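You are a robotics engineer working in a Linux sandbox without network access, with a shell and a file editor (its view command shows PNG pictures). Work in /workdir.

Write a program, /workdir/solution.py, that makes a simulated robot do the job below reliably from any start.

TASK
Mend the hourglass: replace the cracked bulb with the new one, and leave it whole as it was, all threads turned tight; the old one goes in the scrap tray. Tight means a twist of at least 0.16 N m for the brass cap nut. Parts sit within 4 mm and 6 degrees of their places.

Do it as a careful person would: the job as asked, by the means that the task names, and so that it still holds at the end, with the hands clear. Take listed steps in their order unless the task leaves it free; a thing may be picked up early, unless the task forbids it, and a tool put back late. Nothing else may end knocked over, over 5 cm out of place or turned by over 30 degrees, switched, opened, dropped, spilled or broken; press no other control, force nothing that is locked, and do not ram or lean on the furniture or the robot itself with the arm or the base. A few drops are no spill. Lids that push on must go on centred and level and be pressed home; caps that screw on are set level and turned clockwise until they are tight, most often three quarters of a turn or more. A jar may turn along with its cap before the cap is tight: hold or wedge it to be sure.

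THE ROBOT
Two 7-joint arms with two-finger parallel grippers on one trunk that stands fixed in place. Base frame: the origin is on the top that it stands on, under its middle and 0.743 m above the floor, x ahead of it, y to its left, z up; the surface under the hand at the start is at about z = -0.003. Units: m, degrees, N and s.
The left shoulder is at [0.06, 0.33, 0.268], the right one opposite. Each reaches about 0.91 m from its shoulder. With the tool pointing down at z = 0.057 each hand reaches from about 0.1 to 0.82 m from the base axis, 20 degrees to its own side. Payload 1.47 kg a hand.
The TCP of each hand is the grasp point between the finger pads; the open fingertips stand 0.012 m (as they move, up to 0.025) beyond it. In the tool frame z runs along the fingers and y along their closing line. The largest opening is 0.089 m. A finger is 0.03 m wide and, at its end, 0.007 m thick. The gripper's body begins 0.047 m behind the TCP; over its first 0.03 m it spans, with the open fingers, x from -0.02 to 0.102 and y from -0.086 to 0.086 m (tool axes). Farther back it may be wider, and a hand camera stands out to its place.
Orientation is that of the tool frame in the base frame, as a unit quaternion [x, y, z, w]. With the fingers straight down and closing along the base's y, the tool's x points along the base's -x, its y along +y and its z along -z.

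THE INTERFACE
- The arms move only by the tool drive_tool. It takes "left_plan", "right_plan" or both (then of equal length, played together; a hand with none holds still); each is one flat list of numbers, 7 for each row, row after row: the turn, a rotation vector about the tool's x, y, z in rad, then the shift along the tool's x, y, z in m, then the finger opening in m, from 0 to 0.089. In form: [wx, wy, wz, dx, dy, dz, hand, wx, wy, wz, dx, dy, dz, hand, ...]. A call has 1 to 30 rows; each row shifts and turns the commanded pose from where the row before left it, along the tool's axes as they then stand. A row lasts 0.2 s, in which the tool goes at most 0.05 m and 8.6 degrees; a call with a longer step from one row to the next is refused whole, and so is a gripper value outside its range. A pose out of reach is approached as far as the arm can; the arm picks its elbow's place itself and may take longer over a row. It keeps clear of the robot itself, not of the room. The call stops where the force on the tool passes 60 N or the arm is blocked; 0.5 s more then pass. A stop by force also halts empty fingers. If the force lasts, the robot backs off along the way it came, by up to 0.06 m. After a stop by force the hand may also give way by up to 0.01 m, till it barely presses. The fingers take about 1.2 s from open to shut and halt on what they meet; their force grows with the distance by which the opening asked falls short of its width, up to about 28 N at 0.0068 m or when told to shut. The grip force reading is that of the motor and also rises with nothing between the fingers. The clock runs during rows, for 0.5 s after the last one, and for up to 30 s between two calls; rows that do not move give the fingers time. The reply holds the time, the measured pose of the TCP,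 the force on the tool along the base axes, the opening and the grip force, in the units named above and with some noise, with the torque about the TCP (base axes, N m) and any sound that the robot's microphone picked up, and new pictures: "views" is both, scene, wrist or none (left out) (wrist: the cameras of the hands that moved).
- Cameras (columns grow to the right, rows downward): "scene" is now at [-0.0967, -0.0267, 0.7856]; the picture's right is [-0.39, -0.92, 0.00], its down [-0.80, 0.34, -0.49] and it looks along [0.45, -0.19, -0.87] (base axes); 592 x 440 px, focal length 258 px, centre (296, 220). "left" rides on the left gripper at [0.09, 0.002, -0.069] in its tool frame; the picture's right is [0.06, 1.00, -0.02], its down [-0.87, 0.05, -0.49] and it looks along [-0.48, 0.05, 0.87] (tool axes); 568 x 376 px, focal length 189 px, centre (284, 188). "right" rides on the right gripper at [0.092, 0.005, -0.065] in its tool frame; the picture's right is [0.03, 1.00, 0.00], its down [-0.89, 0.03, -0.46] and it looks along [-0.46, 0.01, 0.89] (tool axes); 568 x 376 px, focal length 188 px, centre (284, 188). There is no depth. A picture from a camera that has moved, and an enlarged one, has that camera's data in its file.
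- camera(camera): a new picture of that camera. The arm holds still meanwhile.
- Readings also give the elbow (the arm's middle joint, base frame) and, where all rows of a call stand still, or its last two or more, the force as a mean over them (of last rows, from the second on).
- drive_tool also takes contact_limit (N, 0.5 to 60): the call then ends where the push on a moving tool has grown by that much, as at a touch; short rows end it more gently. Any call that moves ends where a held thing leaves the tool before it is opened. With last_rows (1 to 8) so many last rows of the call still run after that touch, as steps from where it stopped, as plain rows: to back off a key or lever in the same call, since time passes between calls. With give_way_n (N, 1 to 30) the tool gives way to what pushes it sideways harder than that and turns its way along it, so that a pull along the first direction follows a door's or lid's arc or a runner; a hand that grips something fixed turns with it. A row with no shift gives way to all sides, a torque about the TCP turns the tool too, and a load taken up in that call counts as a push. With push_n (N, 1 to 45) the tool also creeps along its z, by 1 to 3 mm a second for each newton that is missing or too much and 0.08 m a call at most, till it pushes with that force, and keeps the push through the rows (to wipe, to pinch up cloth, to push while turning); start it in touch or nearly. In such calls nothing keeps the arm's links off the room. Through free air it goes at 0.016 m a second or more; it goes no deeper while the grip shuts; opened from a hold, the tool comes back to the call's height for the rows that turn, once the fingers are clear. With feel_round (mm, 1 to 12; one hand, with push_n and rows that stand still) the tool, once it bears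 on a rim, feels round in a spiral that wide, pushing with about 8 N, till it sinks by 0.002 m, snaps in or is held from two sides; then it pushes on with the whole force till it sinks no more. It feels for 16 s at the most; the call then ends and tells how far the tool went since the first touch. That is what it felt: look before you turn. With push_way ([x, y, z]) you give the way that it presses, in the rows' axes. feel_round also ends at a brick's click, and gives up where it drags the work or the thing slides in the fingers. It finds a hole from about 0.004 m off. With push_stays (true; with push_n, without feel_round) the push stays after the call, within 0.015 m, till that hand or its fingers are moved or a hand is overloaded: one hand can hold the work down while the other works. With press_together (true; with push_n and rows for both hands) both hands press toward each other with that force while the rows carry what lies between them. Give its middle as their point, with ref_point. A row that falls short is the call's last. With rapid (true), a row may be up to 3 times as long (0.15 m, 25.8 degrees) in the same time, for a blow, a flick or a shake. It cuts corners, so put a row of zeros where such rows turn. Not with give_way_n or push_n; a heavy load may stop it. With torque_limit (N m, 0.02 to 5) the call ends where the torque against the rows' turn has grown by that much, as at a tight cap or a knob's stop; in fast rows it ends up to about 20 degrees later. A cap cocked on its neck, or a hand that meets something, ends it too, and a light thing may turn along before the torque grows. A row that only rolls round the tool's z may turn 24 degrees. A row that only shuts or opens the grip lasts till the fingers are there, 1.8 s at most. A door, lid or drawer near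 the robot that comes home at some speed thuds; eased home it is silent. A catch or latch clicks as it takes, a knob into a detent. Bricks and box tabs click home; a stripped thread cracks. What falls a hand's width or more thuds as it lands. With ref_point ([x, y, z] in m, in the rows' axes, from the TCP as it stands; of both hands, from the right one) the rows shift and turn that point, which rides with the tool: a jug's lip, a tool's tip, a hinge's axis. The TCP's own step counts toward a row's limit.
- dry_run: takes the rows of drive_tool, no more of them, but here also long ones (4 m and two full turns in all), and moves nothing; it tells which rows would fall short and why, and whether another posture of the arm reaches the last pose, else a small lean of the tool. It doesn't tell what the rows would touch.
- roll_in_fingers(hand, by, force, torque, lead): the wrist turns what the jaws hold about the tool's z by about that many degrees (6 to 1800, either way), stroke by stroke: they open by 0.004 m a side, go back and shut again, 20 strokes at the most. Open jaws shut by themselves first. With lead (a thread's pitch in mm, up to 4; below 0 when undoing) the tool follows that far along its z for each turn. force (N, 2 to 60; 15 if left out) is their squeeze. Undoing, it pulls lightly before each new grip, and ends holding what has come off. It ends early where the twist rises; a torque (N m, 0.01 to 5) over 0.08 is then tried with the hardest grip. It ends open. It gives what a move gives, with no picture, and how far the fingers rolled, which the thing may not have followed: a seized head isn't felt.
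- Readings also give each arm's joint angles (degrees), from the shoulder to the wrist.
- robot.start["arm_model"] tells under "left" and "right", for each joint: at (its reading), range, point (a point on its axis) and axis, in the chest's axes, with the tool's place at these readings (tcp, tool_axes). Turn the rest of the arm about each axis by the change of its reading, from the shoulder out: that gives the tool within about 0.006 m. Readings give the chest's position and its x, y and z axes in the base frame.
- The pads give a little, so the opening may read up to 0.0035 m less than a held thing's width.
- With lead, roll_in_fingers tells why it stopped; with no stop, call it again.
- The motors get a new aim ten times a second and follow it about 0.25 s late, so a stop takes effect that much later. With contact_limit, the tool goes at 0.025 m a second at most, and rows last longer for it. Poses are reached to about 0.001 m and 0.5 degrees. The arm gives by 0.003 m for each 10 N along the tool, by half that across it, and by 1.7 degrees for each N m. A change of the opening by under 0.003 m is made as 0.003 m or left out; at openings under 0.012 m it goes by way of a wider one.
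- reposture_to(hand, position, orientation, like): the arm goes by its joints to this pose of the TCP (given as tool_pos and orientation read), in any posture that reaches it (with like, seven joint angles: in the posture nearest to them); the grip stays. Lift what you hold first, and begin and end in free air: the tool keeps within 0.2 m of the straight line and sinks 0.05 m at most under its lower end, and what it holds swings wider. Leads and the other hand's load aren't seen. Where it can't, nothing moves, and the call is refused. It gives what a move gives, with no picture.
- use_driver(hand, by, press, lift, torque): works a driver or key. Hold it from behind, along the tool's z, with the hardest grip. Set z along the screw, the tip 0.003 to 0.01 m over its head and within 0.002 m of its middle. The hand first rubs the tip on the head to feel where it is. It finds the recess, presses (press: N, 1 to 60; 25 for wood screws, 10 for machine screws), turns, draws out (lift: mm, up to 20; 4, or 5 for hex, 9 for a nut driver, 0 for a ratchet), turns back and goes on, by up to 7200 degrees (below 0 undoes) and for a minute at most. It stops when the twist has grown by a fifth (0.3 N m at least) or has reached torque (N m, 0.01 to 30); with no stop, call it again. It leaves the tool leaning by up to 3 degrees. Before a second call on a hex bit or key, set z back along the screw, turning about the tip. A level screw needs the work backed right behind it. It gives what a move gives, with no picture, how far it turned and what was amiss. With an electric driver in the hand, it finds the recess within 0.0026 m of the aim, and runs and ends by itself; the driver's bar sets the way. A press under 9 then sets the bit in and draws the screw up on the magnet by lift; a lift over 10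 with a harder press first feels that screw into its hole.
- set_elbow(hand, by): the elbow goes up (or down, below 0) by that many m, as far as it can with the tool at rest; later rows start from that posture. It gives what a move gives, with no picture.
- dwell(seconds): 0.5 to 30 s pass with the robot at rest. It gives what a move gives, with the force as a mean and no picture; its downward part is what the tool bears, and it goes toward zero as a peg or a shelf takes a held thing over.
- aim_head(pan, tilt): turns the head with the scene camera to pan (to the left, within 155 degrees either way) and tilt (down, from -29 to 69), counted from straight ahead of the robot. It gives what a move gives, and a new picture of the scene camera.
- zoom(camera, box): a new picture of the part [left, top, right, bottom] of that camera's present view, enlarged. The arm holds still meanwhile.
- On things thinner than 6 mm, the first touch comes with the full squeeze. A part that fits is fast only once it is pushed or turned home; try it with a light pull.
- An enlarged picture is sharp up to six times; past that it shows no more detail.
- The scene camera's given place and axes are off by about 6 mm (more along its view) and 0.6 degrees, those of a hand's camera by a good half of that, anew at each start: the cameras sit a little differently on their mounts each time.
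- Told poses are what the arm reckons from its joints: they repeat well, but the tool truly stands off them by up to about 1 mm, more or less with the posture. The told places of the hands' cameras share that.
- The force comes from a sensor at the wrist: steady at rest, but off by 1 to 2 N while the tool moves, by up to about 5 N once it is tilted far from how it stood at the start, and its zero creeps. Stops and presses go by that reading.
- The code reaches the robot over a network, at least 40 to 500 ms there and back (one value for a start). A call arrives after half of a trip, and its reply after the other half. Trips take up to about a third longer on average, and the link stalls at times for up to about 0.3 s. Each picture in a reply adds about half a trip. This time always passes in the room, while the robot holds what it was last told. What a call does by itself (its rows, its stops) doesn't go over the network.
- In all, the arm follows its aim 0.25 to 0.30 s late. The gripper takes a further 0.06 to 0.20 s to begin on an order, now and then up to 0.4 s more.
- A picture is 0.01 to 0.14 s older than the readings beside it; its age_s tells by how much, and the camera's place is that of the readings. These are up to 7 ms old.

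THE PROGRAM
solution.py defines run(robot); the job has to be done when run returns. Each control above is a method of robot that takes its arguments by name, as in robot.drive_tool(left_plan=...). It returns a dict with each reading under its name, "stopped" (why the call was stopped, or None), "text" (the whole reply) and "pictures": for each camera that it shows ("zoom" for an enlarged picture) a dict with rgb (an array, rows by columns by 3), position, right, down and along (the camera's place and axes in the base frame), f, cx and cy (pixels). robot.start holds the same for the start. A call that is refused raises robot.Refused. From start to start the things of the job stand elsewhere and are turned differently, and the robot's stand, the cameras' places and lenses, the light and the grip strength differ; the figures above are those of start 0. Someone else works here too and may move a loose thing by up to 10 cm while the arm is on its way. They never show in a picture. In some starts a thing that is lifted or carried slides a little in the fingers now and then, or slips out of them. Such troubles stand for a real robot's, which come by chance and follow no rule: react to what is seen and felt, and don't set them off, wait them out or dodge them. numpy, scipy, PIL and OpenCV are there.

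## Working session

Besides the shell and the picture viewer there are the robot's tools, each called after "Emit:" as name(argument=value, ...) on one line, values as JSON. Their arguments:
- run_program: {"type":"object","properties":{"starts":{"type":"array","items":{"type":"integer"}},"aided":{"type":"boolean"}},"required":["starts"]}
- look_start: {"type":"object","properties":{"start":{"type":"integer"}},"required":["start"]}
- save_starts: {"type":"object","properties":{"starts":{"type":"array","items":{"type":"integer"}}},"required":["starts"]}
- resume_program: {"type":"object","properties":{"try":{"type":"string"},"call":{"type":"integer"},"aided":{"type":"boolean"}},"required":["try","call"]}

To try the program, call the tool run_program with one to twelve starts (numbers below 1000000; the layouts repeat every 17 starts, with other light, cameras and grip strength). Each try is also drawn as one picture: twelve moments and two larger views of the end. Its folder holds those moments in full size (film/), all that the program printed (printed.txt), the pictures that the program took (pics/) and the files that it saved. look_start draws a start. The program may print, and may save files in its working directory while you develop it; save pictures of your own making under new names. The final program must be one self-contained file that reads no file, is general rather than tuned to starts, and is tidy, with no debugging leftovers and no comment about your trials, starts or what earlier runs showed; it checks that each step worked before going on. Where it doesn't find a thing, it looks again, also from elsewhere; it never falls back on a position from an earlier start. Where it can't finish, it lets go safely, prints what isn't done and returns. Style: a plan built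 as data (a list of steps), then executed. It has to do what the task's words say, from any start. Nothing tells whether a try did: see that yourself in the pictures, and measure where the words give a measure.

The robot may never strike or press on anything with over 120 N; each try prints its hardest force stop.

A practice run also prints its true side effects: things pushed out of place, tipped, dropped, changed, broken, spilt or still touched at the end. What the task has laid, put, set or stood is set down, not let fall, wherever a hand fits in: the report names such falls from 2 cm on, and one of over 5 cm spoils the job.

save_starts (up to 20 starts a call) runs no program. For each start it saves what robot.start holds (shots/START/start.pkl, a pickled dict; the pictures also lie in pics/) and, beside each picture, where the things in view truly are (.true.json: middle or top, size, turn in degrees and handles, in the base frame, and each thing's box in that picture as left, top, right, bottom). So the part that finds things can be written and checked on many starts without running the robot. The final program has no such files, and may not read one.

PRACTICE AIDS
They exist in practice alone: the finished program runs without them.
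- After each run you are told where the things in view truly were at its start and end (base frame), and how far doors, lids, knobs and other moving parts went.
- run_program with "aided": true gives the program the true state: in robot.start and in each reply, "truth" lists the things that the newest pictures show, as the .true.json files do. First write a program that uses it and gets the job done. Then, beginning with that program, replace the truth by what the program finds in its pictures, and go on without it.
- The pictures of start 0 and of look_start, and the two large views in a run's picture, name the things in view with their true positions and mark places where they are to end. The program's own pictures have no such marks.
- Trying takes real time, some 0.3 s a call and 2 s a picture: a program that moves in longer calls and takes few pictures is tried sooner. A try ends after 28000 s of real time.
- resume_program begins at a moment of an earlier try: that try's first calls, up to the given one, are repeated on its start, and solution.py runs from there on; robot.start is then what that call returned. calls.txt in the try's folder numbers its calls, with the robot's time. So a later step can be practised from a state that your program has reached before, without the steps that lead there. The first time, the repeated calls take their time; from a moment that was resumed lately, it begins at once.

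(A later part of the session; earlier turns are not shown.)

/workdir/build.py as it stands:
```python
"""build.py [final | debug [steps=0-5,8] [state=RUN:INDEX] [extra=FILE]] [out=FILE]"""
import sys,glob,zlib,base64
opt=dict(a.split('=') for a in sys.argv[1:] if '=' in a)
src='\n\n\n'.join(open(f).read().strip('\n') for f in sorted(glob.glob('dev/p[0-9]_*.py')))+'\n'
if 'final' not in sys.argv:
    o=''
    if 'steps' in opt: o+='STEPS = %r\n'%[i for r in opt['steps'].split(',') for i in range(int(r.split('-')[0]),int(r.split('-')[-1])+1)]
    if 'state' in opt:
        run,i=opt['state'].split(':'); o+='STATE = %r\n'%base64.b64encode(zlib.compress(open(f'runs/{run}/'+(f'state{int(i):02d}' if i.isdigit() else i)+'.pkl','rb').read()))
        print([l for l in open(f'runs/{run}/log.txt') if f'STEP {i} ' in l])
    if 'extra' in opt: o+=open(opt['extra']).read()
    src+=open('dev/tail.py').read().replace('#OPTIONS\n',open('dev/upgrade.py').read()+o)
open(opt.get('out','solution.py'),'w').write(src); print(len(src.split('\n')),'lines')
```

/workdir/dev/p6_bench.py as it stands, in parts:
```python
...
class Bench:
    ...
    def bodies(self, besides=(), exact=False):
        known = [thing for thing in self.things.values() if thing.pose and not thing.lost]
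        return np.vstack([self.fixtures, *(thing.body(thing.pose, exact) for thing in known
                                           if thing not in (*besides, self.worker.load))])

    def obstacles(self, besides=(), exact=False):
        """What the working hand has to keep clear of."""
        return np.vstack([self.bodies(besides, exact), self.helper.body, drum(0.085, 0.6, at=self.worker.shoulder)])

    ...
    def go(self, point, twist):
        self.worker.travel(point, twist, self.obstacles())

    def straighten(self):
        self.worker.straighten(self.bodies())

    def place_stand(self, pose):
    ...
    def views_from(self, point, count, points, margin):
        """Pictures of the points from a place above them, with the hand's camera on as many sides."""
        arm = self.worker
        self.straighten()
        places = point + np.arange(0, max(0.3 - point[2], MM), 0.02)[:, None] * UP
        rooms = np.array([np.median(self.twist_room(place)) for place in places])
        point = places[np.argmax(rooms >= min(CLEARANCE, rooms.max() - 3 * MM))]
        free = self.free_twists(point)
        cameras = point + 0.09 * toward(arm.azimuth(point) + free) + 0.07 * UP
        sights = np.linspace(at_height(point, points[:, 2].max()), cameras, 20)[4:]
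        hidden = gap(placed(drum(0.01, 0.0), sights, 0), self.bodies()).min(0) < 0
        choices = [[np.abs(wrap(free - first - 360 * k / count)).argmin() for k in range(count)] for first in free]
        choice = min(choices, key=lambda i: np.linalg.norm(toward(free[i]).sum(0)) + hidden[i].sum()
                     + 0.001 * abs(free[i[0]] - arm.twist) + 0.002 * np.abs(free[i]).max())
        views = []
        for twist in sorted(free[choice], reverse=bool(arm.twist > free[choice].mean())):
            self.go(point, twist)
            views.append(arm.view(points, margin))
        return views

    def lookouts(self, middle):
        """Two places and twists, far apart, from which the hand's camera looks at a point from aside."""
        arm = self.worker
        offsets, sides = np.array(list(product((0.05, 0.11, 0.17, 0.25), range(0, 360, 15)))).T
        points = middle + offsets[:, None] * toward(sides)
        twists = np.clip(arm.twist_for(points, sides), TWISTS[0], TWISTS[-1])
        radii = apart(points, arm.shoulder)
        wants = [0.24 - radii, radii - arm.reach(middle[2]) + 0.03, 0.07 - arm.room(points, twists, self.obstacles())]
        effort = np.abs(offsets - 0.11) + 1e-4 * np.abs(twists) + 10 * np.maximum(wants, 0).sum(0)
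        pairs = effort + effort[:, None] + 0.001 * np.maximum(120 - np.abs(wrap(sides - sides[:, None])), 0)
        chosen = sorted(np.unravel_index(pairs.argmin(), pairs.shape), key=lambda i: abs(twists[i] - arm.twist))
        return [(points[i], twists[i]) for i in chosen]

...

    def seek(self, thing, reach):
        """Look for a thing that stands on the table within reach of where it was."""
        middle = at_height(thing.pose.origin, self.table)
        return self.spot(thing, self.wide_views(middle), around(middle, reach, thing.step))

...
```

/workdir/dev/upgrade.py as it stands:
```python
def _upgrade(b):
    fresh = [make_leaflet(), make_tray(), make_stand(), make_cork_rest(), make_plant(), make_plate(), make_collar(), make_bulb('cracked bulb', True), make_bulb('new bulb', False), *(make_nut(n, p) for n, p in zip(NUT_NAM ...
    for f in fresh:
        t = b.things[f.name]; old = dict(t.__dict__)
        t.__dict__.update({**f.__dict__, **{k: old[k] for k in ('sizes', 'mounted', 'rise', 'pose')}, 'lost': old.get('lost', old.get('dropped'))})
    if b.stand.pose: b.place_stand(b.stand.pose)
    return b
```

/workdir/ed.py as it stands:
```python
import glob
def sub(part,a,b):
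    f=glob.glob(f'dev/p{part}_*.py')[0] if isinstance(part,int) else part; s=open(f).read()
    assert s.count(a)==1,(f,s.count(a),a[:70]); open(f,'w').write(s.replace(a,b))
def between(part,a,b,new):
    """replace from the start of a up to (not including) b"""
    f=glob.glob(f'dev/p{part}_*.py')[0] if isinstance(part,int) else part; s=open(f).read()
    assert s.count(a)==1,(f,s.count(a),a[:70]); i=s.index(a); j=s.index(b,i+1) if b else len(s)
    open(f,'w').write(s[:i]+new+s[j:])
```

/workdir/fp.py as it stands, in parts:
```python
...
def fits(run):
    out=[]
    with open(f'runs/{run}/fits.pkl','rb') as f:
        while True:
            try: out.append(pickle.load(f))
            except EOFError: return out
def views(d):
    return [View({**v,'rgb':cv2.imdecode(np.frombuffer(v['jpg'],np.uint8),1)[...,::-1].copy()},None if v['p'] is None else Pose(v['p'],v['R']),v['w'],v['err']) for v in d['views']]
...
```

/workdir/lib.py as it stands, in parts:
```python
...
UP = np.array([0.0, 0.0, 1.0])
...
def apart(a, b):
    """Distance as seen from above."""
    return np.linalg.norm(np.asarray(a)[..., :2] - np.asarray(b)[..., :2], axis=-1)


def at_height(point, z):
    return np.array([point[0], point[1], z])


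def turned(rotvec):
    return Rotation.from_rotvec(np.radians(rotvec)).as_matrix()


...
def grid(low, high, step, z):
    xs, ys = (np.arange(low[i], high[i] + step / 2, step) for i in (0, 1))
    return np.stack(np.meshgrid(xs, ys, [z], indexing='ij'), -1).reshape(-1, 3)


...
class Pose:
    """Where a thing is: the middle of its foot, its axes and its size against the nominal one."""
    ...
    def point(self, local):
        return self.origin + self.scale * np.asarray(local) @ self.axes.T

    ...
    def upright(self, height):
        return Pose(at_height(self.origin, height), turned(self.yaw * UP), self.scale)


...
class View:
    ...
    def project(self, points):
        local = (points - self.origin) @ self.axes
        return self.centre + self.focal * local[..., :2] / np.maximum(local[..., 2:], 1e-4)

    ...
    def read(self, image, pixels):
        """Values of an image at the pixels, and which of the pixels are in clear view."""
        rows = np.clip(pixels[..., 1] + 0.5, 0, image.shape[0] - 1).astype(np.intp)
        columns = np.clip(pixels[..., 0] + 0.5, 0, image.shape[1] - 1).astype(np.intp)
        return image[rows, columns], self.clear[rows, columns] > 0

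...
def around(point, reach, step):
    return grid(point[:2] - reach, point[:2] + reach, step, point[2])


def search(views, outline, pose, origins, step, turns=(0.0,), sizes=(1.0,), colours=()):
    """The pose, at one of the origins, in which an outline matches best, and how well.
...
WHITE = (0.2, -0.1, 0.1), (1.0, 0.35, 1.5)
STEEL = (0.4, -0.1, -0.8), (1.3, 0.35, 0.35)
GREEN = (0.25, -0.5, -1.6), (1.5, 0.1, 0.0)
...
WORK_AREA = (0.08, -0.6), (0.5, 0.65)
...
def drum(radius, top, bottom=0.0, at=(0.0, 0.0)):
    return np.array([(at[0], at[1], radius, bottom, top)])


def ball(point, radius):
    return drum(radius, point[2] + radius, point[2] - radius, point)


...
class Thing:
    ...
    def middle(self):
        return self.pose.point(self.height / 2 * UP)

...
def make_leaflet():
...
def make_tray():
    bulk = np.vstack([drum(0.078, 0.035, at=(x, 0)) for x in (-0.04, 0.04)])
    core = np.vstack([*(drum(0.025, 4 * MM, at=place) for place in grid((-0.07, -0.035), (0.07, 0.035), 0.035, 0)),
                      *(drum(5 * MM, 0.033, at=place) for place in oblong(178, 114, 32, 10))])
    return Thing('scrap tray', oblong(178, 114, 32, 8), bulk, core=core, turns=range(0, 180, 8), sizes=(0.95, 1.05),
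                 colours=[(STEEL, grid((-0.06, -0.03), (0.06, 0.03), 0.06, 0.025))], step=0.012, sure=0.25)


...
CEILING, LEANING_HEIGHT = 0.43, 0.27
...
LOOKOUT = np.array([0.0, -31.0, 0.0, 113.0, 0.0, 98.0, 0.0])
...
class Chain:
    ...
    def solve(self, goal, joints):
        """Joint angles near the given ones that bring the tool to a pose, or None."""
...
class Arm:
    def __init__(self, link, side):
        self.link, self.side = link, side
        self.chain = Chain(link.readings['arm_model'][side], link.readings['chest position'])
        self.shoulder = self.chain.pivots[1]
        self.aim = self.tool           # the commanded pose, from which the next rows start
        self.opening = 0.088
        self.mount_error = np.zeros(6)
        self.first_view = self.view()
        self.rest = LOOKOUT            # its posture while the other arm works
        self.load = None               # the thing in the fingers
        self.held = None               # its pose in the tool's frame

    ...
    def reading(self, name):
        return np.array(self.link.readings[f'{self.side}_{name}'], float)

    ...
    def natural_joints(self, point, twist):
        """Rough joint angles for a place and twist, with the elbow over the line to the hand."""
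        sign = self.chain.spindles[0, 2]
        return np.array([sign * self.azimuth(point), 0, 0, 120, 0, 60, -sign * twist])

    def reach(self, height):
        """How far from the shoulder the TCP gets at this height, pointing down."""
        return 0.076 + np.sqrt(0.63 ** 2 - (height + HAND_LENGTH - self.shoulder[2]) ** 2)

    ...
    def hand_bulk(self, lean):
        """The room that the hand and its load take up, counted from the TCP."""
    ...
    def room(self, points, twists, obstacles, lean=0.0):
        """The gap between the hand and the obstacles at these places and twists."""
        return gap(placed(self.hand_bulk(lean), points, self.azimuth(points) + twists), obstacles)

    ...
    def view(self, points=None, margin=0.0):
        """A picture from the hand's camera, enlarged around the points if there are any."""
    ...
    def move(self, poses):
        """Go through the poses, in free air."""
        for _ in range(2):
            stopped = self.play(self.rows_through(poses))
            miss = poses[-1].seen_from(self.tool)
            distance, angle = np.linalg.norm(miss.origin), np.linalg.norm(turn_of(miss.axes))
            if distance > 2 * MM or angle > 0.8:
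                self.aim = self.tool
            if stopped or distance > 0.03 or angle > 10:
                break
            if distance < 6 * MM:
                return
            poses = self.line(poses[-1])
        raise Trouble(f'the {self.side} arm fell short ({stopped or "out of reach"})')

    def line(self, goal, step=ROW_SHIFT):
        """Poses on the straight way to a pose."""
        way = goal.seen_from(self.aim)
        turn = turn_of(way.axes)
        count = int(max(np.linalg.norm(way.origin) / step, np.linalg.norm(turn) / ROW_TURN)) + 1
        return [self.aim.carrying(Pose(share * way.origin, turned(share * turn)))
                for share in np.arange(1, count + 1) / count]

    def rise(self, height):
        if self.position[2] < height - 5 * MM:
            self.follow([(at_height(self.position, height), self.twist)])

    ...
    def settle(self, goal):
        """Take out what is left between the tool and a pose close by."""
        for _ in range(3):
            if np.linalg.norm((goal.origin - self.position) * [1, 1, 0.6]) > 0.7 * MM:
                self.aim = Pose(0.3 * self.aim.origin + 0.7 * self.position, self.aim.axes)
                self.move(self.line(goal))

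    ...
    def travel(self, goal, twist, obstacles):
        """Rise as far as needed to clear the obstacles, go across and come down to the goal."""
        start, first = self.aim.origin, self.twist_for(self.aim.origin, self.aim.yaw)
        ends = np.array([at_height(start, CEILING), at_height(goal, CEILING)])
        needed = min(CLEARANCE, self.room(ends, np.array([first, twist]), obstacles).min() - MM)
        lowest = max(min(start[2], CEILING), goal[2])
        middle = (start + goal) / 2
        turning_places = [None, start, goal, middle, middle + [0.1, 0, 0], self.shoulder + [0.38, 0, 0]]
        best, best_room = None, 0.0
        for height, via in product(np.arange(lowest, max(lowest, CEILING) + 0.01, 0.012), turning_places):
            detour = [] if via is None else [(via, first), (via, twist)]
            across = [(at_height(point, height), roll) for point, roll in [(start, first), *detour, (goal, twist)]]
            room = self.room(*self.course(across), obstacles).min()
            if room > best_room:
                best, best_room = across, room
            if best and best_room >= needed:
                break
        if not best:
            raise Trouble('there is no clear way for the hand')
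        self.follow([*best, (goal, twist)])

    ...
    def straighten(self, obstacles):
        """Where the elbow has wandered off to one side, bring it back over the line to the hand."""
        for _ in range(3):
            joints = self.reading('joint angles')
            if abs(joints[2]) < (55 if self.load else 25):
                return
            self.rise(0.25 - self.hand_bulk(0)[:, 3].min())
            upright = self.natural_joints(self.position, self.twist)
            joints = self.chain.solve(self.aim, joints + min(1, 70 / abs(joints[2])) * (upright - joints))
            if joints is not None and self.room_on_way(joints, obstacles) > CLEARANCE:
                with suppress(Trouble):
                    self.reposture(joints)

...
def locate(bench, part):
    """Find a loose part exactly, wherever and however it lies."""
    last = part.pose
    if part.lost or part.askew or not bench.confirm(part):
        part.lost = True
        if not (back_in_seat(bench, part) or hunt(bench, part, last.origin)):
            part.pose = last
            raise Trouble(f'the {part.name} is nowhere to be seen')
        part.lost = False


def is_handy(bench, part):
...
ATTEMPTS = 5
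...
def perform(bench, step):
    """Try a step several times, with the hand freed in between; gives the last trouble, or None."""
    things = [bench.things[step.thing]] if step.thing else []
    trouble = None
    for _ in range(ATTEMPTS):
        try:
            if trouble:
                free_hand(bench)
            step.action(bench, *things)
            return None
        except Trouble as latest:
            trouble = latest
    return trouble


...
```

View /workdir/v/f.png

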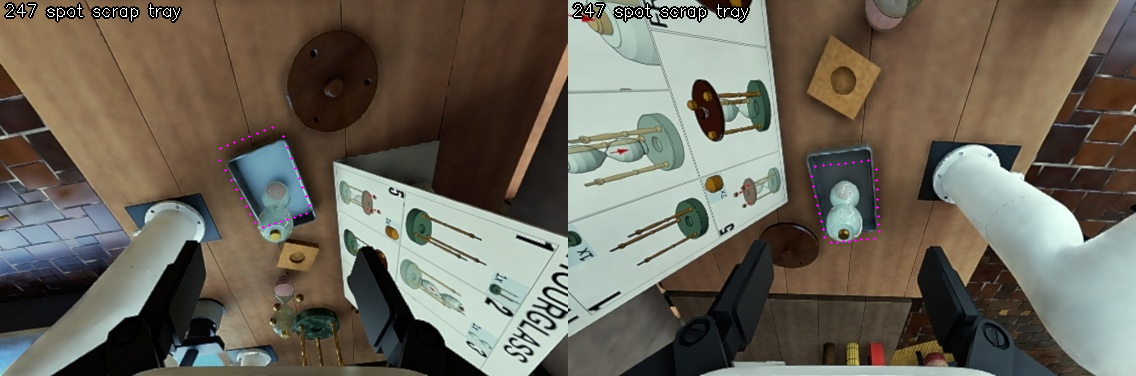

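```bash
cd /workdir && cat > s2.py <<'E'
import fp, glob, sys
from lib import *
def truth(run,name):
    for d in fp.fits(run):
        for t in d['truth']:
            if t['name']==name: return t
for f in sorted(glob.glob('runs/022_*/fits.pkl')+glob.glob('runs/014_*/fits.pkl')):
    run=f.split('/')[1]; t=truth(run,'scrap')
    if not t: continue
    o=[]
    for d in fp.fits(run):
        if d['tag']!='spot scrap tray': continue
        vs=fp.views(d); p=Pose(*d['pose']); T=make_tray(); c=np.array(t['top'])
        g=Pose(np.zeros(3),np.eye(3)).upright(p.origin[2])
        places=grid(*WORK_AREA,T.step,p.origin[2]) if d['n']<12 else around(at_height(c+[.004,.005,0],p.origin[2]),.13,T.step)
        r=[]
        for col in (STEEL,((0.4,-0.1,-0.8),(1.6,0.35,0.9))):
            q,s=search(vs,T.outline,g,places,T.step,T.turns,T.sizes,[(col,T.colours[0][1])])
            far=places[apart(places,c)>.09]
            s2=search(vs,T.outline,g,far,T.step,T.turns,T.sizes,[(col,T.colours[0][1])])[1]
            r.append('%.0f/%.0f e%.0f'%(s*100,s2*100,apart(q.origin,c)*1e3))
        o.append(' > '.join(r))
    print(run[:3]+run[9:],' | '.join(o))
E
time python s2.py
```

```text
0141 55/11 e8 > 59/37 e8 | 62/14 e9 > 68/14 e9
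01411 58/13 e5 > 59/24 e5 | 51/14 e9 > 64/17 e9
01412 69/16 e6 > 69/27 e6 | 66/11 e8 > 66/11 e8
01413 56/15 e9 > 56/18 e9 | 66/14 e8 > 66/14 e8
01415 55/11 e11 > 57/30 e11 | 60/12 e8 > 60/16 e8
01416 57/12 e7 > 70/18 e7 | 43/11 e9 > 64/13 e9
0142 67/14 e8 > 67/23 e8 | 61/14 e8 > 61/14 e8
01427 51/13 e7 > 51/21 e7 | 50/12 e8 > 60/14 e8
0143 73/16 e4 > 73/30 e4 | 61/12 e9 > 61/12 e9
0145 66/11 e6 > 66/23 e6 | 64/7 e9 > 67/9 e19
0146 42/11 e32 > 42/24 e32 | 61/12 e8 > 61/12 e8 | 62/12 e8 > 62/12 e8 | 62/11 e9 > 62/11 e9 | 62/12 e8 > 62/12 e8
0149 76/14 e8 > 76/24 e8 | 62/9 e8 > 62/10 e8
0220 63/12 e7 > 64/27 e7
0221 57/12 e14 > 59/35 e8 | 66/14 e9 > 68/15 e19 | 49/11 e9 > 59/12 e19
02210 56/13 e7 > 56/19 e7 | 51/11 e8 > 61/14 e8 | 30/10 e20 > 40/14 e9
02213 55/13 e9 > 55/19 e7 | 63/16 e8 > 70/16 e8 | 43/11 e8 > 56/13 e8
02214 36/14 e11 > 44/31 e11 | 61/12 e9 > 61/12 e9 | 53/10 e9 > 57/11 e9
02227 52/13 e5 > 52/20 e5 | 49/12 e8 > 61/14 e9 | 30/12 e20 > 51/16 e8
0224 62/21 e7 > 61/41 e7 | 62/11 e8 > 62/11 e8 | 45/12 e19 > 48/12 e8
0226 42/11 e21 > 42/24 e21 | 61/12 e8 > 61/12 e8 | 44/12 e8 > 48/12 e8
0227 60/12 e11 > 60/32 e11 | 68/15 e9 > 68/17 e9 | 44/13 e9 > 53/17 e9
0228 45/12 e24 > 46/33 e12 | 51/12 e9 > 61/19 e9 | 40/11 e9 > 48/20 e9
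real	1m16.328s
user	1m16.237s
sys	0m0.204s
```

```bash
cd /workdir && python - <<'E'
import fp,glob
from lib import *
A=[];L=[]
for f in sorted(glob.glob('runs/022_*/fits.pkl')+glob.glob('runs/014_*/fits.pkl')):
    for d in fp.fits(f.split('/')[1]):
        if d['tag']=='spot scrap tray' and 12<d['n']:
            p=Pose(*d['pose'])
            for v in fp.views(d):
                t,c=v.read(v.tint,v.project(p.point(make_tray().colours[0][1])))
                if c.any(): A.append(np.median(t[c],0))
        if d['tag']=='spot leaflet':
            p=Pose(*d['pose'])
            for v in fp.views(d):
                t,c=v.read(v.tint,v.project(p.point(make_leaflet().colours[0][1])))
                if c.sum()>8: L.append(np.median(t[c],0))
A=np.array(A);L=np.array(L)
print(np.percentile(A,[0,5,50,95,100],axis=0).round(2).T); print(A[np.argsort(-A[:,2])[:10]].round(2).tolist()); print(np.percentile(L,[0,5,50,95,100],axis=0).round(2).T)
E
```

```text
[[ 0.53  0.58  0.77  1.03  1.08]
 [-0.06 -0.05  0.05  0.2   0.25]
 [-0.65 -0.52 -0.16  0.29  0.45]]
[[0.97, 0.2, 0.45], [0.73, -0.05, 0.44], [1.07, 0.06, 0.3], [1.08, 0.06, 0.3], [1.01, 0.2, 0.28], [0.95, -0.06, 0.26], [0.94, -0.06, 0.26], [1.01, 0.08, 0.26], [0.97, 0.19, 0.26], [0.83, 0.0, 0.25]]
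[[ 0.33  0.35  0.48  0.73  0.77]
 [-0.03 -0.02  0.07  0.25  0.26]
 [ 0.52  0.57  0.75  1.01  1.11]]
```

```bash
cd /workdir && python - <<'E'
from ed import *
sub(4,"(1.3, 0.35, 0.35)","(1.3, 0.35, 0.55)")
between(5,"        turning_places = [None,","            detour = [] if via",'''        turning_places = [None, start, goal, middle, middle + [0.1, 0, 0], self.shoulder + [0.38, 0, 0]]
        routes = product(np.arange(lowest, max(lowest, CEILING) + 0.01, 0.012), turning_places)

        def length(route):
            return 2 * route[0] + apart(start if route[1] is None else route[1], ends).sum()

        best, best_room = None, 0.0
        for height, via in sorted(routes, key=lambda route: round(length(route), 4)):
''')
between(5,"        for _ in range(3):\n            joints = self.reading('joint angles')","            if joints is not None and self.room_on_way",'''        for share in (1, 0.5, 1):
            joints = self.reading('joint angles')
            if abs(joints[2]) < (55 if self.load else 30):
                return
            self.rise(0.25 - self.hand_bulk(0)[:, 3].min())
            upright = self.natural_joints(self.position, self.twist)
            joints = self.chain.solve(self.aim, joints + share * (upright - joints))
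''')
sub(5,"""        self.rest = LOOKOUT            # its posture while the other arm works
""","""        self.rest = LOOKOUT            # its posture while the other arm works
        self.barred = []               # places that its camera did not get to
""")
sub(5,"""            poses = self.line(poses[-1])
        raise""","""            poses = self.line(poses[-1])
        self.barred.append(ball(poses[-1].point([0.1, 0, -0.08]), 0.01))
        raise""")
sub(6,"""        return np.vstack([self.bodies(besides, exact), self.helper.body, drum(0.085, 0.6, at=self.worker.shoulder)])""",
"""        return np.vstack([self.bodies(besides, exact), self.helper.body, *self.worker.barred,
                          drum(0.085, 0.6, at=self.worker.shoulder)])""")
sub(6,"""        self.worker.travel(point, twist, self.obstacles())

    def straighten(self):
        self.worker.straighten(self.bodies())
""","""        if not self.worker.load:
            self.straighten()
        self.worker.travel(point, twist, self.obstacles())

    def straighten(self):
        with suppress(Trouble):
            self.worker.straighten(self.bodies())

    def look_from(self, point, twist, *subject):
        \"\"\"A picture from a place, or from as near to it as the hand gets.\"\"\"
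        with suppress(Trouble):
            self.go(point, twist)
        return self.worker.view(*subject)
""")
sub(6,"""        arm = self.worker
        self.straighten()
        places = point""","""        arm = self.worker
        places = point""")
between(6,"        views = []\n        for twist in sorted(free[choice]","    def lookouts",'''        twists = sorted(free[choice], reverse=bool(arm.twist > free[choice].mean()))
        return [self.look_from(point, twist, points, margin) for twist in twists]

''')
between(6,"        arm = self.worker\n        self.straighten()\n        arm.rise(0.25)","    def seek",'''        self.worker.rise(0.25)
        self.worker.opening = 0.088
        return [self.look_from(*lookout) for lookout in self.lookouts(at_height(middle, self.table + 0.3))]

''')
sub(6,"""        wants = [0.24 - radii, radii - arm.reach(middle[2]) + 0.03, 0.07 - arm.room(points, twists, self.obstacles())]""",
"""        wants = [0.24 - radii, radii - arm.reach(middle[2]) + 0.03, 0.07 - arm.room(points, twists, self.obstacles()),
                 (0.25 - apart(points, self.helper.shoulder)) / 3]""")
sub(7,"""        part.lost = False

""","""        alike = [part.pose.axes @ turned(turn * UP) for turn in (0, 120, 240)]
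        part.lost, part.pose.axes = False, max(alike, key=lambda axes: axes[:, 0] @ last.axes[:, 0])

""")
sub(8,"""    trouble = None
    for _ in range(ATTEMPTS):""","""    trouble = None
    bench.worker.barred.clear()
    for _ in range(ATTEMPTS):""")
E
cat dev/upgrade.py; grep -n "straighten" dev/p*.py
```

```text
def _upgrade(b):
    fresh = [make_leaflet(), make_tray(), make_stand(), make_cork_rest(), make_plant(), make_plate(), make_collar(), make_bulb('cracked bulb', True), make_bulb('new bulb', False), *(make_nut(n, p) for n, p in zip(NUT_NAMES, POSTS))]
    for f in fresh:
        t = b.things[f.name]; old = dict(t.__dict__)
        t.__dict__.update({**f.__dict__, **{k: old[k] for k in ('sizes', 'mounted', 'rise', 'pose')}, 'lost': old.get('lost', old.get('dropped'))})
    if b.stand.pose: b.place_stand(b.stand.pose)
    return b
dev/p5_arm.py:308:    def straighten(self, obstacles):
dev/p6_bench.py:58:            self.straighten()
dev/p6_bench.py:61:    def straighten(self):
dev/p6_bench.py:63:            self.worker.straighten(self.bodies())
dev/p7_fallen.py:182:    bench.straighten()
```

```bash
cd /workdir && python - <<'E'
from ed import *
sub(6,"""        with suppress(Trouble):
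            self.worker.straighten(self.bodies())""","""        self.worker.straighten(self.bodies())""")
sub(5,"""            self.rise(0.25 - self.hand_bulk(0)[:, 3].min())
""","""            with suppress(Trouble):
                self.rise(0.25 - self.hand_bulk(0)[:, 3].min())
""")
sub('dev/upgrade.py',"    if b.stand.pose:","    b.worker.barred, b.helper.barred = [], []\n    if b.stand.pose:")
E
python build.py final out=lib.py; python build.py debug; time python mock.py 17 18 27 2>&1 | tail -8 | cut -c1-200
```

```text
1947 lines
2071 lines
0 views 3 walls [-0.8   0.96] err [3, 2, 7, 3] 4s right [  0. -50.] shift [0. 0.] [304, 304, 304] [ 0.45 -0.51] [ 0.47 -0.43] [ 0.41 -0.57] [ 0.44 -0.3 ] [ 0.34 -0.6 ] hold 0 [ 54.  72.  -0.  47.  57.
1 views 3 walls [-0.8  1. ] err [2, 1, 4, 2] 5s left [ 60. -85.] shift [0.03 0.01] [304, 304, 304] [0.2  0.03] [ 0.2  -0.08] [0.39 0.09] [0.48 0.27] [0.42 0.16] hold 0 [-14.   6.   2. 157.  42.  62. -
10 views 3 walls [-0.5   0.82] err [7, 4, 5, 4] 5s left [0. 0.] shift [0. 0.] [304, 304, 304] [ 0.21 -0.03] [ 0.19 -0.1 ] [ 0.29 -0.  ] [0.38 0.57] [ 0.45 -0.11] hold 0 [ -3.  13.   2. 146.  60.  58. 
real	0m24.508s
user	0m24.161s
sys	0m0.520s
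```

Emit:
run_program(starts=[0,34,35,36,37,39,40,43,45,46,49,50], aided=true)

```text
start 0: the program ran to its end; ended at 1215 s after 616 calls; force stops 0; side effects: none; picture: runs/023_start0/film.png
truly, at the start (base frame, m): hourglass stand middle [0.311, -0.408, 0.088], turned -111.0 degrees; new bulb middle [0.336, -0.179, 0.066], turned 14.0 degrees; walnut top plate middle [0.311, -0.408, 0.176], turned -111.0 degrees; brass cap nut middle [0.361, -0.427, 0.18], turned -111.0 degrees; brass cap nut middle [0.303, -0.355, 0.18], turned -111.0 degrees; brass cap nut middle [0.27, -0.441, 0.18], turned -111.0 degrees; cracked bulb middle [0.311, -0.408, 0.087], turned -111.0 degrees; scrap top [0.243, 0.127, 0.001], turned -71.0 degrees; cork rest middle [0.252, -0.048, 0.005], turned -81.0 degrees; leaflet middle [0.573, -0.045, 0.124], turned -68.0 degrees; scrap tray middle [0.243, 0.127, 0.013], turned -71.0 degrees
truly, at the end (base frame, m): hourglass stand middle [0.313, -0.408, 0.088], turned -111.0 degrees; new bulb middle [0.314, -0.409, 0.087], turned 24.0 degrees; walnut top plate middle [0.313, -0.408, 0.176], turned -111.0 degrees; brass cap nut middle [0.363, -0.427, 0.18], turned -85.0 degrees; brass cap nut middle [0.305, -0.356, 0.18], turned 30.0 degrees; brass cap nut middle [0.272, -0.442, 0.18], turned 58.0 degrees; cracked bulb middle [0.25, 0.147, 0.07], turned -82.0 degrees; scrap top [0.243, 0.127, 0.001], turned -71.0 degrees; drilled log middle [0.221, 0.803, 0.03], turned -84.0 degrees; cane bundle middle [0.136, 0.793, 0.029], turned -84.0 degrees
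The hourglass is mended.

start 34: the program ran to its end; ended at 1239 s after 630 calls; force stops 0; side effects: none; picture: runs/023_start34/film.png
truly, at the start (base frame, m): hourglass stand middle [0.311, -0.408, 0.088], turned -111.0 degrees; new bulb middle [0.336, -0.179, 0.066], turned 14.0 degrees; walnut top plate middle [0.311, -0.408, 0.176], turned -111.0 degrees; brass cap nut middle [0.361, -0.427, 0.18], turned -111.0 degrees; brass cap nut middle [0.303, -0.355, 0.18], turned -111.0 degrees; brass cap nut middle [0.27, -0.441, 0.18], turned -111.0 degrees; cracked bulb middle [0.311, -0.408, 0.087], turned -111.0 degrees; scrap top [0.243, 0.127, 0.001], turned -71.0 degrees; leaflet middle [0.573, -0.045, 0.124], turned -68.0 degrees; cork rest middle [0.252, -0.048, 0.005], turned -81.0 degrees; scrap tray middle [0.243, 0.127, 0.013], turned -71.0 degrees
truly, at the end (base frame, m): hourglass stand middle [0.313, -0.409, 0.088], turned -111.0 degrees; new bulb middle [0.313, -0.41, 0.087], turned -97.0 degrees; walnut top plate middle [0.313, -0.409, 0.176], turned -111.0 degrees; brass cap nut middle [0.363, -0.429, 0.18], turned 75.0 degrees; brass cap nut middle [0.305, -0.357, 0.18], turned -85.0 degrees; brass cap nut middle [0.272, -0.442, 0.18], turned 15.0 degrees; cracked bulb middle [0.249, 0.145, 0.07], turned 35.0 degrees; scrap top [0.243, 0.127, 0.001], turned -71.0 degrees
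The hourglass is mended.

start 35: the program ran to its end; ended at 1294 s after 680 calls; force stops 0; side effects: none; picture: runs/023_start35/film.png
truly, at the start (base frame, m): hourglass stand middle [0.237, -0.2, 0.078], turned -133.0 degrees; new bulb middle [0.378, -0.035, 0.058], turned -2.0 degrees; walnut top plate middle [0.237, -0.2, 0.158], turned -133.0 degrees; brass cap nut middle [0.272, -0.233, 0.162], turned -133.0 degrees; brass cap nut middle [0.248, -0.153, 0.162], turned -133.0 degrees; brass cap nut middle [0.191, -0.214, 0.162], turned -133.0 degrees; cracked bulb middle [0.237, -0.2, 0.077], turned -133.0 degrees; scrap top [0.288, 0.203, -0.001], turned -109.0 degrees; leaflet middle [0.566, -0.065, 0.12], turned -106.0 degrees; cork rest middle [0.309, -0.03, 0.003], turned -80.0 degrees; aloe plant middle [0.607, -0.551, 0.143], turned -94.0 degrees
truly, at the end (base frame, m): hourglass stand middle [0.237, -0.2, 0.078], turned -134.0 degrees; new bulb middle [0.237, -0.2, 0.077], turned -47.0 degrees; cork collar middle [0.238, -0.199, 0.138], turned 99.0 degrees; walnut top plate middle [0.236, -0.2, 0.158], turned -135.0 degrees; brass cap nut middle [0.271, -0.234, 0.162], turned -81.0 degrees; brass cap nut middle [0.248, -0.154, 0.162], turned 4.0 degrees; brass cap nut middle [0.19, -0.214, 0.162], turned -87.0 degrees; cracked bulb middle [0.286, 0.207, 0.062], turned -58.0 degrees; scrap top [0.288, 0.203, -0.001], turned -109.0 degrees; aloe plant middle [0.607, -0.551, 0.143], turned -94.0 degrees; scrap tray middle [0.288, 0.203, 0.01], turned -109.0 degrees
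The hourglass is mended.

start 36: the program ran to its end; ended at 1247 s after 651 calls; force stops 0; side effects: none; picture: runs/023_start36/film.png
truly, at the start (base frame, m): hourglass stand middle [0.323, -0.112, 0.086], turned -99.0 degrees; new bulb middle [0.167, 0.083, 0.064], turned -36.0 degrees; walnut top plate middle [0.323, -0.112, 0.176], turned -99.0 degrees; brass cap nut middle [0.376, -0.121, 0.18], turned -99.0 degrees; brass cap nut middle [0.303, -0.062, 0.18], turned -99.0 degrees; brass cap nut middle [0.289, -0.155, 0.18], turned -99.0 degrees; cracked bulb middle [0.323, -0.112, 0.085], turned -99.0 degrees; scrap top [0.303, 0.28, -0.003], turned -91.0 degrees; leaflet middle [0.605, 0.085, 0.122], turned -106.0 degrees; cork rest middle [0.333, 0.101, 0.002], turned -52.0 degrees; scrap tray middle [0.303, 0.28, 0.009], turned -91.0 degrees; aloe plant middle [0.627, -0.45, 0.141], turned -93.0 degrees
truly, at the end (base frame, m): hourglass stand middle [0.323, -0.113, 0.086], turned -101.0 degrees; new bulb middle [0.323, -0.113, 0.085], turned -39.0 degrees; cork collar middle [0.323, -0.114, 0.153], turned -101.0 degrees; walnut top plate middle [0.324, -0.113, 0.176], turned -101.0 degrees; brass cap nut middle [0.376, -0.123, 0.18], turned -62.0 degrees; brass cap nut middle [0.306, -0.062, 0.18], turned -92.0 degrees; brass cap nut middle [0.288, -0.154, 0.18], turned -91.0 degrees; cracked bulb middle [0.298, 0.278, 0.068], turned -43.0 degrees; scrap top [0.303, 0.28, -0.003], turned -91.0 degrees; aloe plant middle [0.627, -0.45, 0.141], turned -93.0 degrees; scrap tray middle [0.303, 0.28, 0.009], turned -91.0 degrees
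The hourglass is mended.

start 37: the program ran to its end; ended at 1094 s after 589 calls; force stops 0; side effects: none; picture: runs/023_start37/film.png
truly, at the start (base frame, m): hourglass stand middle [0.332, -0.125, 0.089], turned -64.0 degrees; new bulb middle [0.234, 0.064, 0.066], turned -127.0 degrees; walnut top plate middle [0.332, -0.125, 0.182], turned -64.0 degrees; brass cap nut middle [0.383, -0.1, 0.187], turned -64.0 degrees; brass cap nut middle [0.286, -0.093, 0.187], turned -64.0 degrees; brass cap nut middle [0.328, -0.181, 0.187], turned -64.0 degrees; cracked bulb middle [0.332, -0.125, 0.088], turned -64.0 degrees; scrap top [0.269, 0.446, -0.003], turned -91.0 degrees; leaflet middle [0.578, 0.214, 0.117], turned -94.0 degrees
truly, at the end (base frame, m): hourglass stand middle [0.333, -0.126, 0.089], turned -64.0 degrees; new bulb middle [0.333, -0.126, 0.088], turned -125.0 degrees; cork collar middle [0.334, -0.126, 0.159], turned -63.0 degrees; walnut top plate middle [0.333, -0.126, 0.182], turned -63.0 degrees; brass cap nut middle [0.383, -0.101, 0.187], turned -24.0 degrees; brass cap nut middle [0.286, -0.094, 0.187], turned -4.0 degrees; brass cap nut middle [0.329, -0.182, 0.187], turned 2.0 degrees; cracked bulb middle [0.276, 0.447, 0.071], turned -2.0 degrees; scrap top [0.269, 0.446, -0.003], turned -91.0 degrees; aloe plant middle [0.628, -0.289, 0.141], turned -91.0 degrees; leaflet middle [0.578, 0.214, 0.117], turned -94.0 degrees; cork rest middle [0.253, 0.259, 0.002], turned -71.0 degrees; scrap tray middle [0.269, 0.446, 0.01], turned -91.0 degrees
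The hourglass is mended.

start 39: the program ran to its end; ended at 1375 s after 687 calls; force stops 0; side effects: none; picture: runs/023_start39/film.png
truly, at the start (base frame, m): hourglass stand middle [0.227, -0.201, 0.083], turned -92.0 degrees; new bulb middle [0.264, -0.041, 0.062], turned -114.0 degrees; walnut top plate middle [0.227, -0.201, 0.17], turned -92.0 degrees; brass cap nut middle [0.279, -0.202, 0.174], turned -92.0 degrees; brass cap nut middle [0.202, -0.155, 0.174], turned -92.0 degrees; brass cap nut middle [0.199, -0.245, 0.174], turned -92.0 degrees; cracked bulb middle [0.227, -0.201, 0.082], turned -92.0 degrees; scrap top [0.314, 0.29, -0.003], turned -109.0 degrees; aloe plant middle [0.599, -0.476, 0.141], turned -97.0 degrees; leaflet middle [0.6, 0.013, 0.125], turned -93.0 degrees; cork rest middle [0.319, 0.092, 0.001], turned -102.0 degrees
truly, at the end (base frame, m): hourglass stand middle [0.228, -0.201, 0.083], turned -92.0 degrees; new bulb middle [0.228, -0.202, 0.082], turned 116.0 degrees; cork collar middle [0.228, -0.202, 0.148], turned -79.0 degrees; walnut top plate middle [0.228, -0.201, 0.17], turned -92.0 degrees; brass cap nut middle [0.28, -0.203, 0.174], turned -168.0 degrees; brass cap nut middle [0.203, -0.155, 0.174], turned 82.0 degrees; brass cap nut middle [0.2, -0.246, 0.174], turned 45.0 degrees; cracked bulb middle [0.323, 0.29, 0.065], turned -39.0 degrees; scrap top [0.314, 0.29, -0.003], turned -109.0 degrees; scrap tray middle [0.314, 0.29, 0.009], turned -109.0 degrees; aloe plant middle [0.599, -0.476, 0.141], turned -97.0 degrees
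The hourglass is mended.

start 40: the program ran to its end; ended at 1178 s after 647 calls; force stops 0; side effects: none; picture: runs/023_start40/film.png
truly, at the start (base frame, m): hourglass stand middle [0.162, 0.108, 0.081], turned -69.0 degrees; new bulb middle [0.328, 0.286, 0.06], turned 122.0 degrees; walnut top plate middle [0.162, 0.108, 0.169], turned -69.0 degrees; brass cap nut middle [0.211, 0.127, 0.173], turned -69.0 degrees; brass cap nut middle [0.12, 0.141, 0.173], turned -69.0 degrees; brass cap nut middle [0.154, 0.056, 0.173], turned -69.0 degrees; cracked bulb middle [0.162, 0.108, 0.08], turned -69.0 degrees; scrap top [0.28, 0.475, -0.005], turned -90.0 degrees; leaflet middle [0.482, 0.275, 0.119], turned -93.0 degrees; scrap tray middle [0.28, 0.475, 0.007], turned -90.0 degrees
truly, at the end (base frame, m): hourglass stand middle [0.162, 0.107, 0.081], turned -70.0 degrees; new bulb middle [0.163, 0.106, 0.08], turned 133.0 degrees; cork collar middle [0.164, 0.106, 0.147], turned -77.0 degrees; walnut top plate middle [0.163, 0.106, 0.169], turned -70.0 degrees; brass cap nut middle [0.212, 0.125, 0.173], turned 168.0 degrees; brass cap nut middle [0.122, 0.14, 0.173], turned 123.0 degrees; brass cap nut middle [0.154, 0.055, 0.173], turned 145.0 degrees; cracked bulb middle [0.274, 0.471, 0.064], turned 2.0 degrees; scrap top [0.28, 0.475, -0.005], turned -90.0 degrees; leaflet middle [0.482, 0.275, 0.119], turned -93.0 degrees; cork rest middle [0.313, 0.204, -0.001], turned -88.0 degrees; aloe plant middle [0.597, -0.257, 0.139], turned -95.0 degrees
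The hourglass is mended.

start 43: the program ran to its end; ended at 1478 s after 775 calls; force stops 0; side effects: none; picture: runs/023_start43/film.png
truly, at the start (base frame, m): hourglass stand middle [0.188, -0.239, 0.076], turned -87.0 degrees; new bulb middle [0.323, -0.168, 0.056], turned -95.0 degrees; walnut top plate middle [0.188, -0.239, 0.158], turned -87.0 degrees; brass cap nut middle [0.238, -0.236, 0.162], turned -87.0 degrees; brass cap nut middle [0.161, -0.197, 0.162], turned -87.0 degrees; cracked bulb middle [0.188, -0.239, 0.075], turned -87.0 degrees; scrap top [0.264, 0.217, -0.004], turned -99.0 degrees; cork rest middle [0.319, -0.025, -0.001], turned -134.0 degrees; leaflet middle [0.609, 0.073, 0.12], turned -108.0 degrees; scrap tray middle [0.264, 0.217, 0.008], turned -99.0 degrees; aloe plant middle [0.649, -0.503, 0.139], turned -89.0 degrees
truly, at the end (base frame, m): hourglass stand middle [0.187, -0.24, 0.076], turned -87.0 degrees; new bulb middle [0.188, -0.24, 0.075], turned -96.0 degrees; cork collar middle [0.188, -0.241, 0.138], turned -95.0 degrees; walnut top plate middle [0.188, -0.239, 0.158], turned -87.0 degrees; brass cap nut middle [0.237, -0.237, 0.162], turned -66.0 degrees; brass cap nut middle [0.16, -0.198, 0.162], turned -60.0 degrees; brass cap nut middle [0.165, -0.284, 0.162], turned 31.0 degrees; cracked bulb middle [0.262, 0.218, 0.06], turned -59.0 degrees; scrap top [0.264, 0.217, -0.004], turned -99.0 degrees; scrap tray middle [0.264, 0.217, 0.008], turned -99.0 degrees
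The hourglass is mended.

start 45: the program ran to its end; ended at 1234 s after 647 calls; force stops 0; side effects: none; picture: runs/023_start45/film.png
truly, at the start (base frame, m): hourglass stand middle [0.359, -0.049, 0.089], turned -79.0 degrees; new bulb middle [0.4, 0.176, 0.068], turned 154.0 degrees; walnut top plate middle [0.359, -0.049, 0.178], turned -79.0 degrees; brass cap nut middle [0.412, -0.039, 0.183], turned -79.0 degrees; brass cap nut middle [0.324, -0.009, 0.183], turned -79.0 degrees; brass cap nut middle [0.342, -0.1, 0.183], turned -79.0 degrees; cracked bulb middle [0.359, -0.049, 0.088], turned -79.0 degrees; scrap top [0.301, 0.346, 0.002], turned -75.0 degrees; leaflet middle [0.559, 0.285, 0.125], turned -88.0 degrees; cork rest middle [0.301, 0.167, 0.006], turned -92.0 degrees
truly, at the end (base frame, m): hourglass stand middle [0.36, -0.049, 0.089], turned -79.0 degrees; new bulb middle [0.36, -0.049, 0.088], turned -88.0 degrees; cork collar middle [0.361, -0.049, 0.156], turned -79.0 degrees; walnut top plate middle [0.36, -0.049, 0.178], turned -80.0 degrees; brass cap nut middle [0.413, -0.039, 0.183], turned -1.0 degrees; brass cap nut middle [0.325, -0.008, 0.183], turned -2.0 degrees; brass cap nut middle [0.342, -0.099, 0.183], turned -23.0 degrees; cracked bulb middle [0.298, 0.351, 0.072], turned -26.0 degrees; scrap top [0.301, 0.346, 0.002], turned -75.0 degrees; leaflet middle [0.559, 0.285, 0.125], turned -88.0 degrees; scrap tray middle [0.301, 0.346, 0.014], turned -75.0 degrees
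The hourglass is mended.

start 46: the program ran to its end; ended at 1095 s after 602 calls; force stops 0; side effects: none; picture: runs/023_start46/film.png
truly, at the start (base frame, m): hourglass stand middle [0.21, -0.053, 0.084], turned -139.0 degrees; new bulb middle [0.395, 0.128, 0.063], turned -61.0 degrees; walnut top plate middle [0.21, -0.053, 0.171], turned -139.0 degrees; brass cap nut middle [0.244, -0.093, 0.175], turned -139.0 degrees; brass cap nut middle [0.227, -0.004, 0.175], turned -139.0 degrees; brass cap nut middle [0.159, -0.063, 0.175], turned -139.0 degrees; cracked bulb middle [0.21, -0.053, 0.083], turned -139.0 degrees; scrap top [0.292, 0.404, -0.001], turned -84.0 degrees; cork rest middle [0.298, 0.18, 0.003], turned -90.0 degrees; leaflet middle [0.626, 0.238, 0.123], turned -82.0 degrees
truly, at the end (base frame, m): hourglass stand middle [0.21, -0.053, 0.084], turned -138.0 degrees; new bulb middle [0.21, -0.053, 0.083], turned -139.0 degrees; cork collar middle [0.211, -0.053, 0.149], turned -138.0 degrees; walnut top plate middle [0.21, -0.054, 0.171], turned -138.0 degrees; brass cap nut middle [0.244, -0.092, 0.175], turned -99.0 degrees; brass cap nut middle [0.226, -0.004, 0.175], turned 49.0 degrees; brass cap nut middle [0.158, -0.064, 0.175], turned -42.0 degrees; cracked bulb middle [0.3, 0.409, 0.067], turned -14.0 degrees; scrap top [0.292, 0.404, -0.001], turned -84.0 degrees; aloe plant middle [0.658, -0.326, 0.142], turned -90.0 degrees; scrap tray middle [0.292, 0.404, 0.01], turned -84.0 degrees; leaflet middle [0.626, 0.238, 0.123], turned -82.0 degrees
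The hourglass is mended.

start 49: the program ran to its end; ended at 1273 s after 601 calls; force stops 0; side effects: none; picture: runs/023_start49/film.png
truly, at the start (base frame, m): hourglass stand middle [0.213, -0.026, 0.09], turned -77.0 degrees; new bulb middle [0.145, 0.095, 0.067], turned -67.0 degrees; walnut top plate middle [0.213, -0.026, 0.182], turned -77.0 degrees; brass cap nut middle [0.267, -0.014, 0.186], turned -77.0 degrees; brass cap nut middle [0.176, 0.015, 0.186], turned -77.0 degrees; brass cap nut middle [0.197, -0.079, 0.186], turned -77.0 degrees; cracked bulb middle [0.213, -0.026, 0.089], turned -77.0 degrees; scrap top [0.249, 0.442, -0.001], turned -88.0 degrees; leaflet middle [0.528, 0.279, 0.129], turned -95.0 degrees
truly, at the end (base frame, m): hourglass stand middle [0.215, -0.027, 0.09], turned -77.0 degrees; new bulb middle [0.215, -0.027, 0.089], turned 98.0 degrees; cork collar middle [0.215, -0.026, 0.158], turned -81.0 degrees; walnut top plate middle [0.214, -0.027, 0.182], turned -77.0 degrees; brass cap nut middle [0.269, -0.015, 0.186], turned -2.0 degrees; brass cap nut middle [0.177, 0.014, 0.186], turned -70.0 degrees; brass cap nut middle [0.198, -0.079, 0.186], turned 7.0 degrees; cracked bulb middle [0.249, 0.446, 0.072], turned 1.0 degrees; scrap top [0.249, 0.442, -0.001], turned -88.0 degrees; leaflet middle [0.528, 0.279, 0.129], turned -95.0 degrees; cork rest middle [0.238, 0.256, 0.004], turned -75.0 degrees; scrap tray middle [0.249, 0.442, 0.012], turned -88.0 degrees
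The hourglass is mended.

start 50: the program ran to its end; ended at 1419 s after 756 calls; force stops 0; side effects: none; picture: runs/023_start50/film.png
truly, at the start (base frame, m): hourglass stand middle [0.235, -0.276, 0.076], turned -119.0 degrees; new bulb middle [0.41, -0.196, 0.056], turned 150.0 degrees; walnut top plate middle [0.235, -0.276, 0.158], turned -119.0 degrees; brass cap nut middle [0.279, -0.3, 0.162], turned -119.0 degrees; brass cap nut middle [0.235, -0.226, 0.162], turned -119.0 degrees; brass cap nut middle [0.193, -0.301, 0.162], turned -119.0 degrees; cracked bulb middle [0.235, -0.276, 0.075], turned -119.0 degrees; scrap top [0.293, 0.162, -0.005], turned -108.0 degrees; leaflet middle [0.527, 0.125, 0.118], turned -101.0 degrees; aloe plant middle [0.578, -0.556, 0.139], turned -96.0 degrees; cork rest middle [0.264, 0.001, -0.001], turned -107.0 degrees; scrap tray middle [0.293, 0.162, 0.008], turned -108.0 degrees
truly, at the end (base frame, m): hourglass stand middle [0.236, -0.277, 0.076], turned -119.0 degrees; new bulb middle [0.236, -0.277, 0.075], turned 87.0 degrees; cork collar middle [0.236, -0.277, 0.137], turned -110.0 degrees; walnut top plate middle [0.236, -0.276, 0.158], turned -119.0 degrees; brass cap nut middle [0.279, -0.301, 0.162], turned -100.0 degrees; brass cap nut middle [0.235, -0.227, 0.162], turned 108.0 degrees; brass cap nut middle [0.193, -0.302, 0.162], turned 3.0 degrees; cracked bulb middle [0.298, 0.17, 0.06], turned -65.0 degrees; scrap top [0.293, 0.162, -0.005], turned -108.0 degrees; leaflet middle [0.527, 0.125, 0.118], turned -101.0 degrees
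The hourglass is mended.
```

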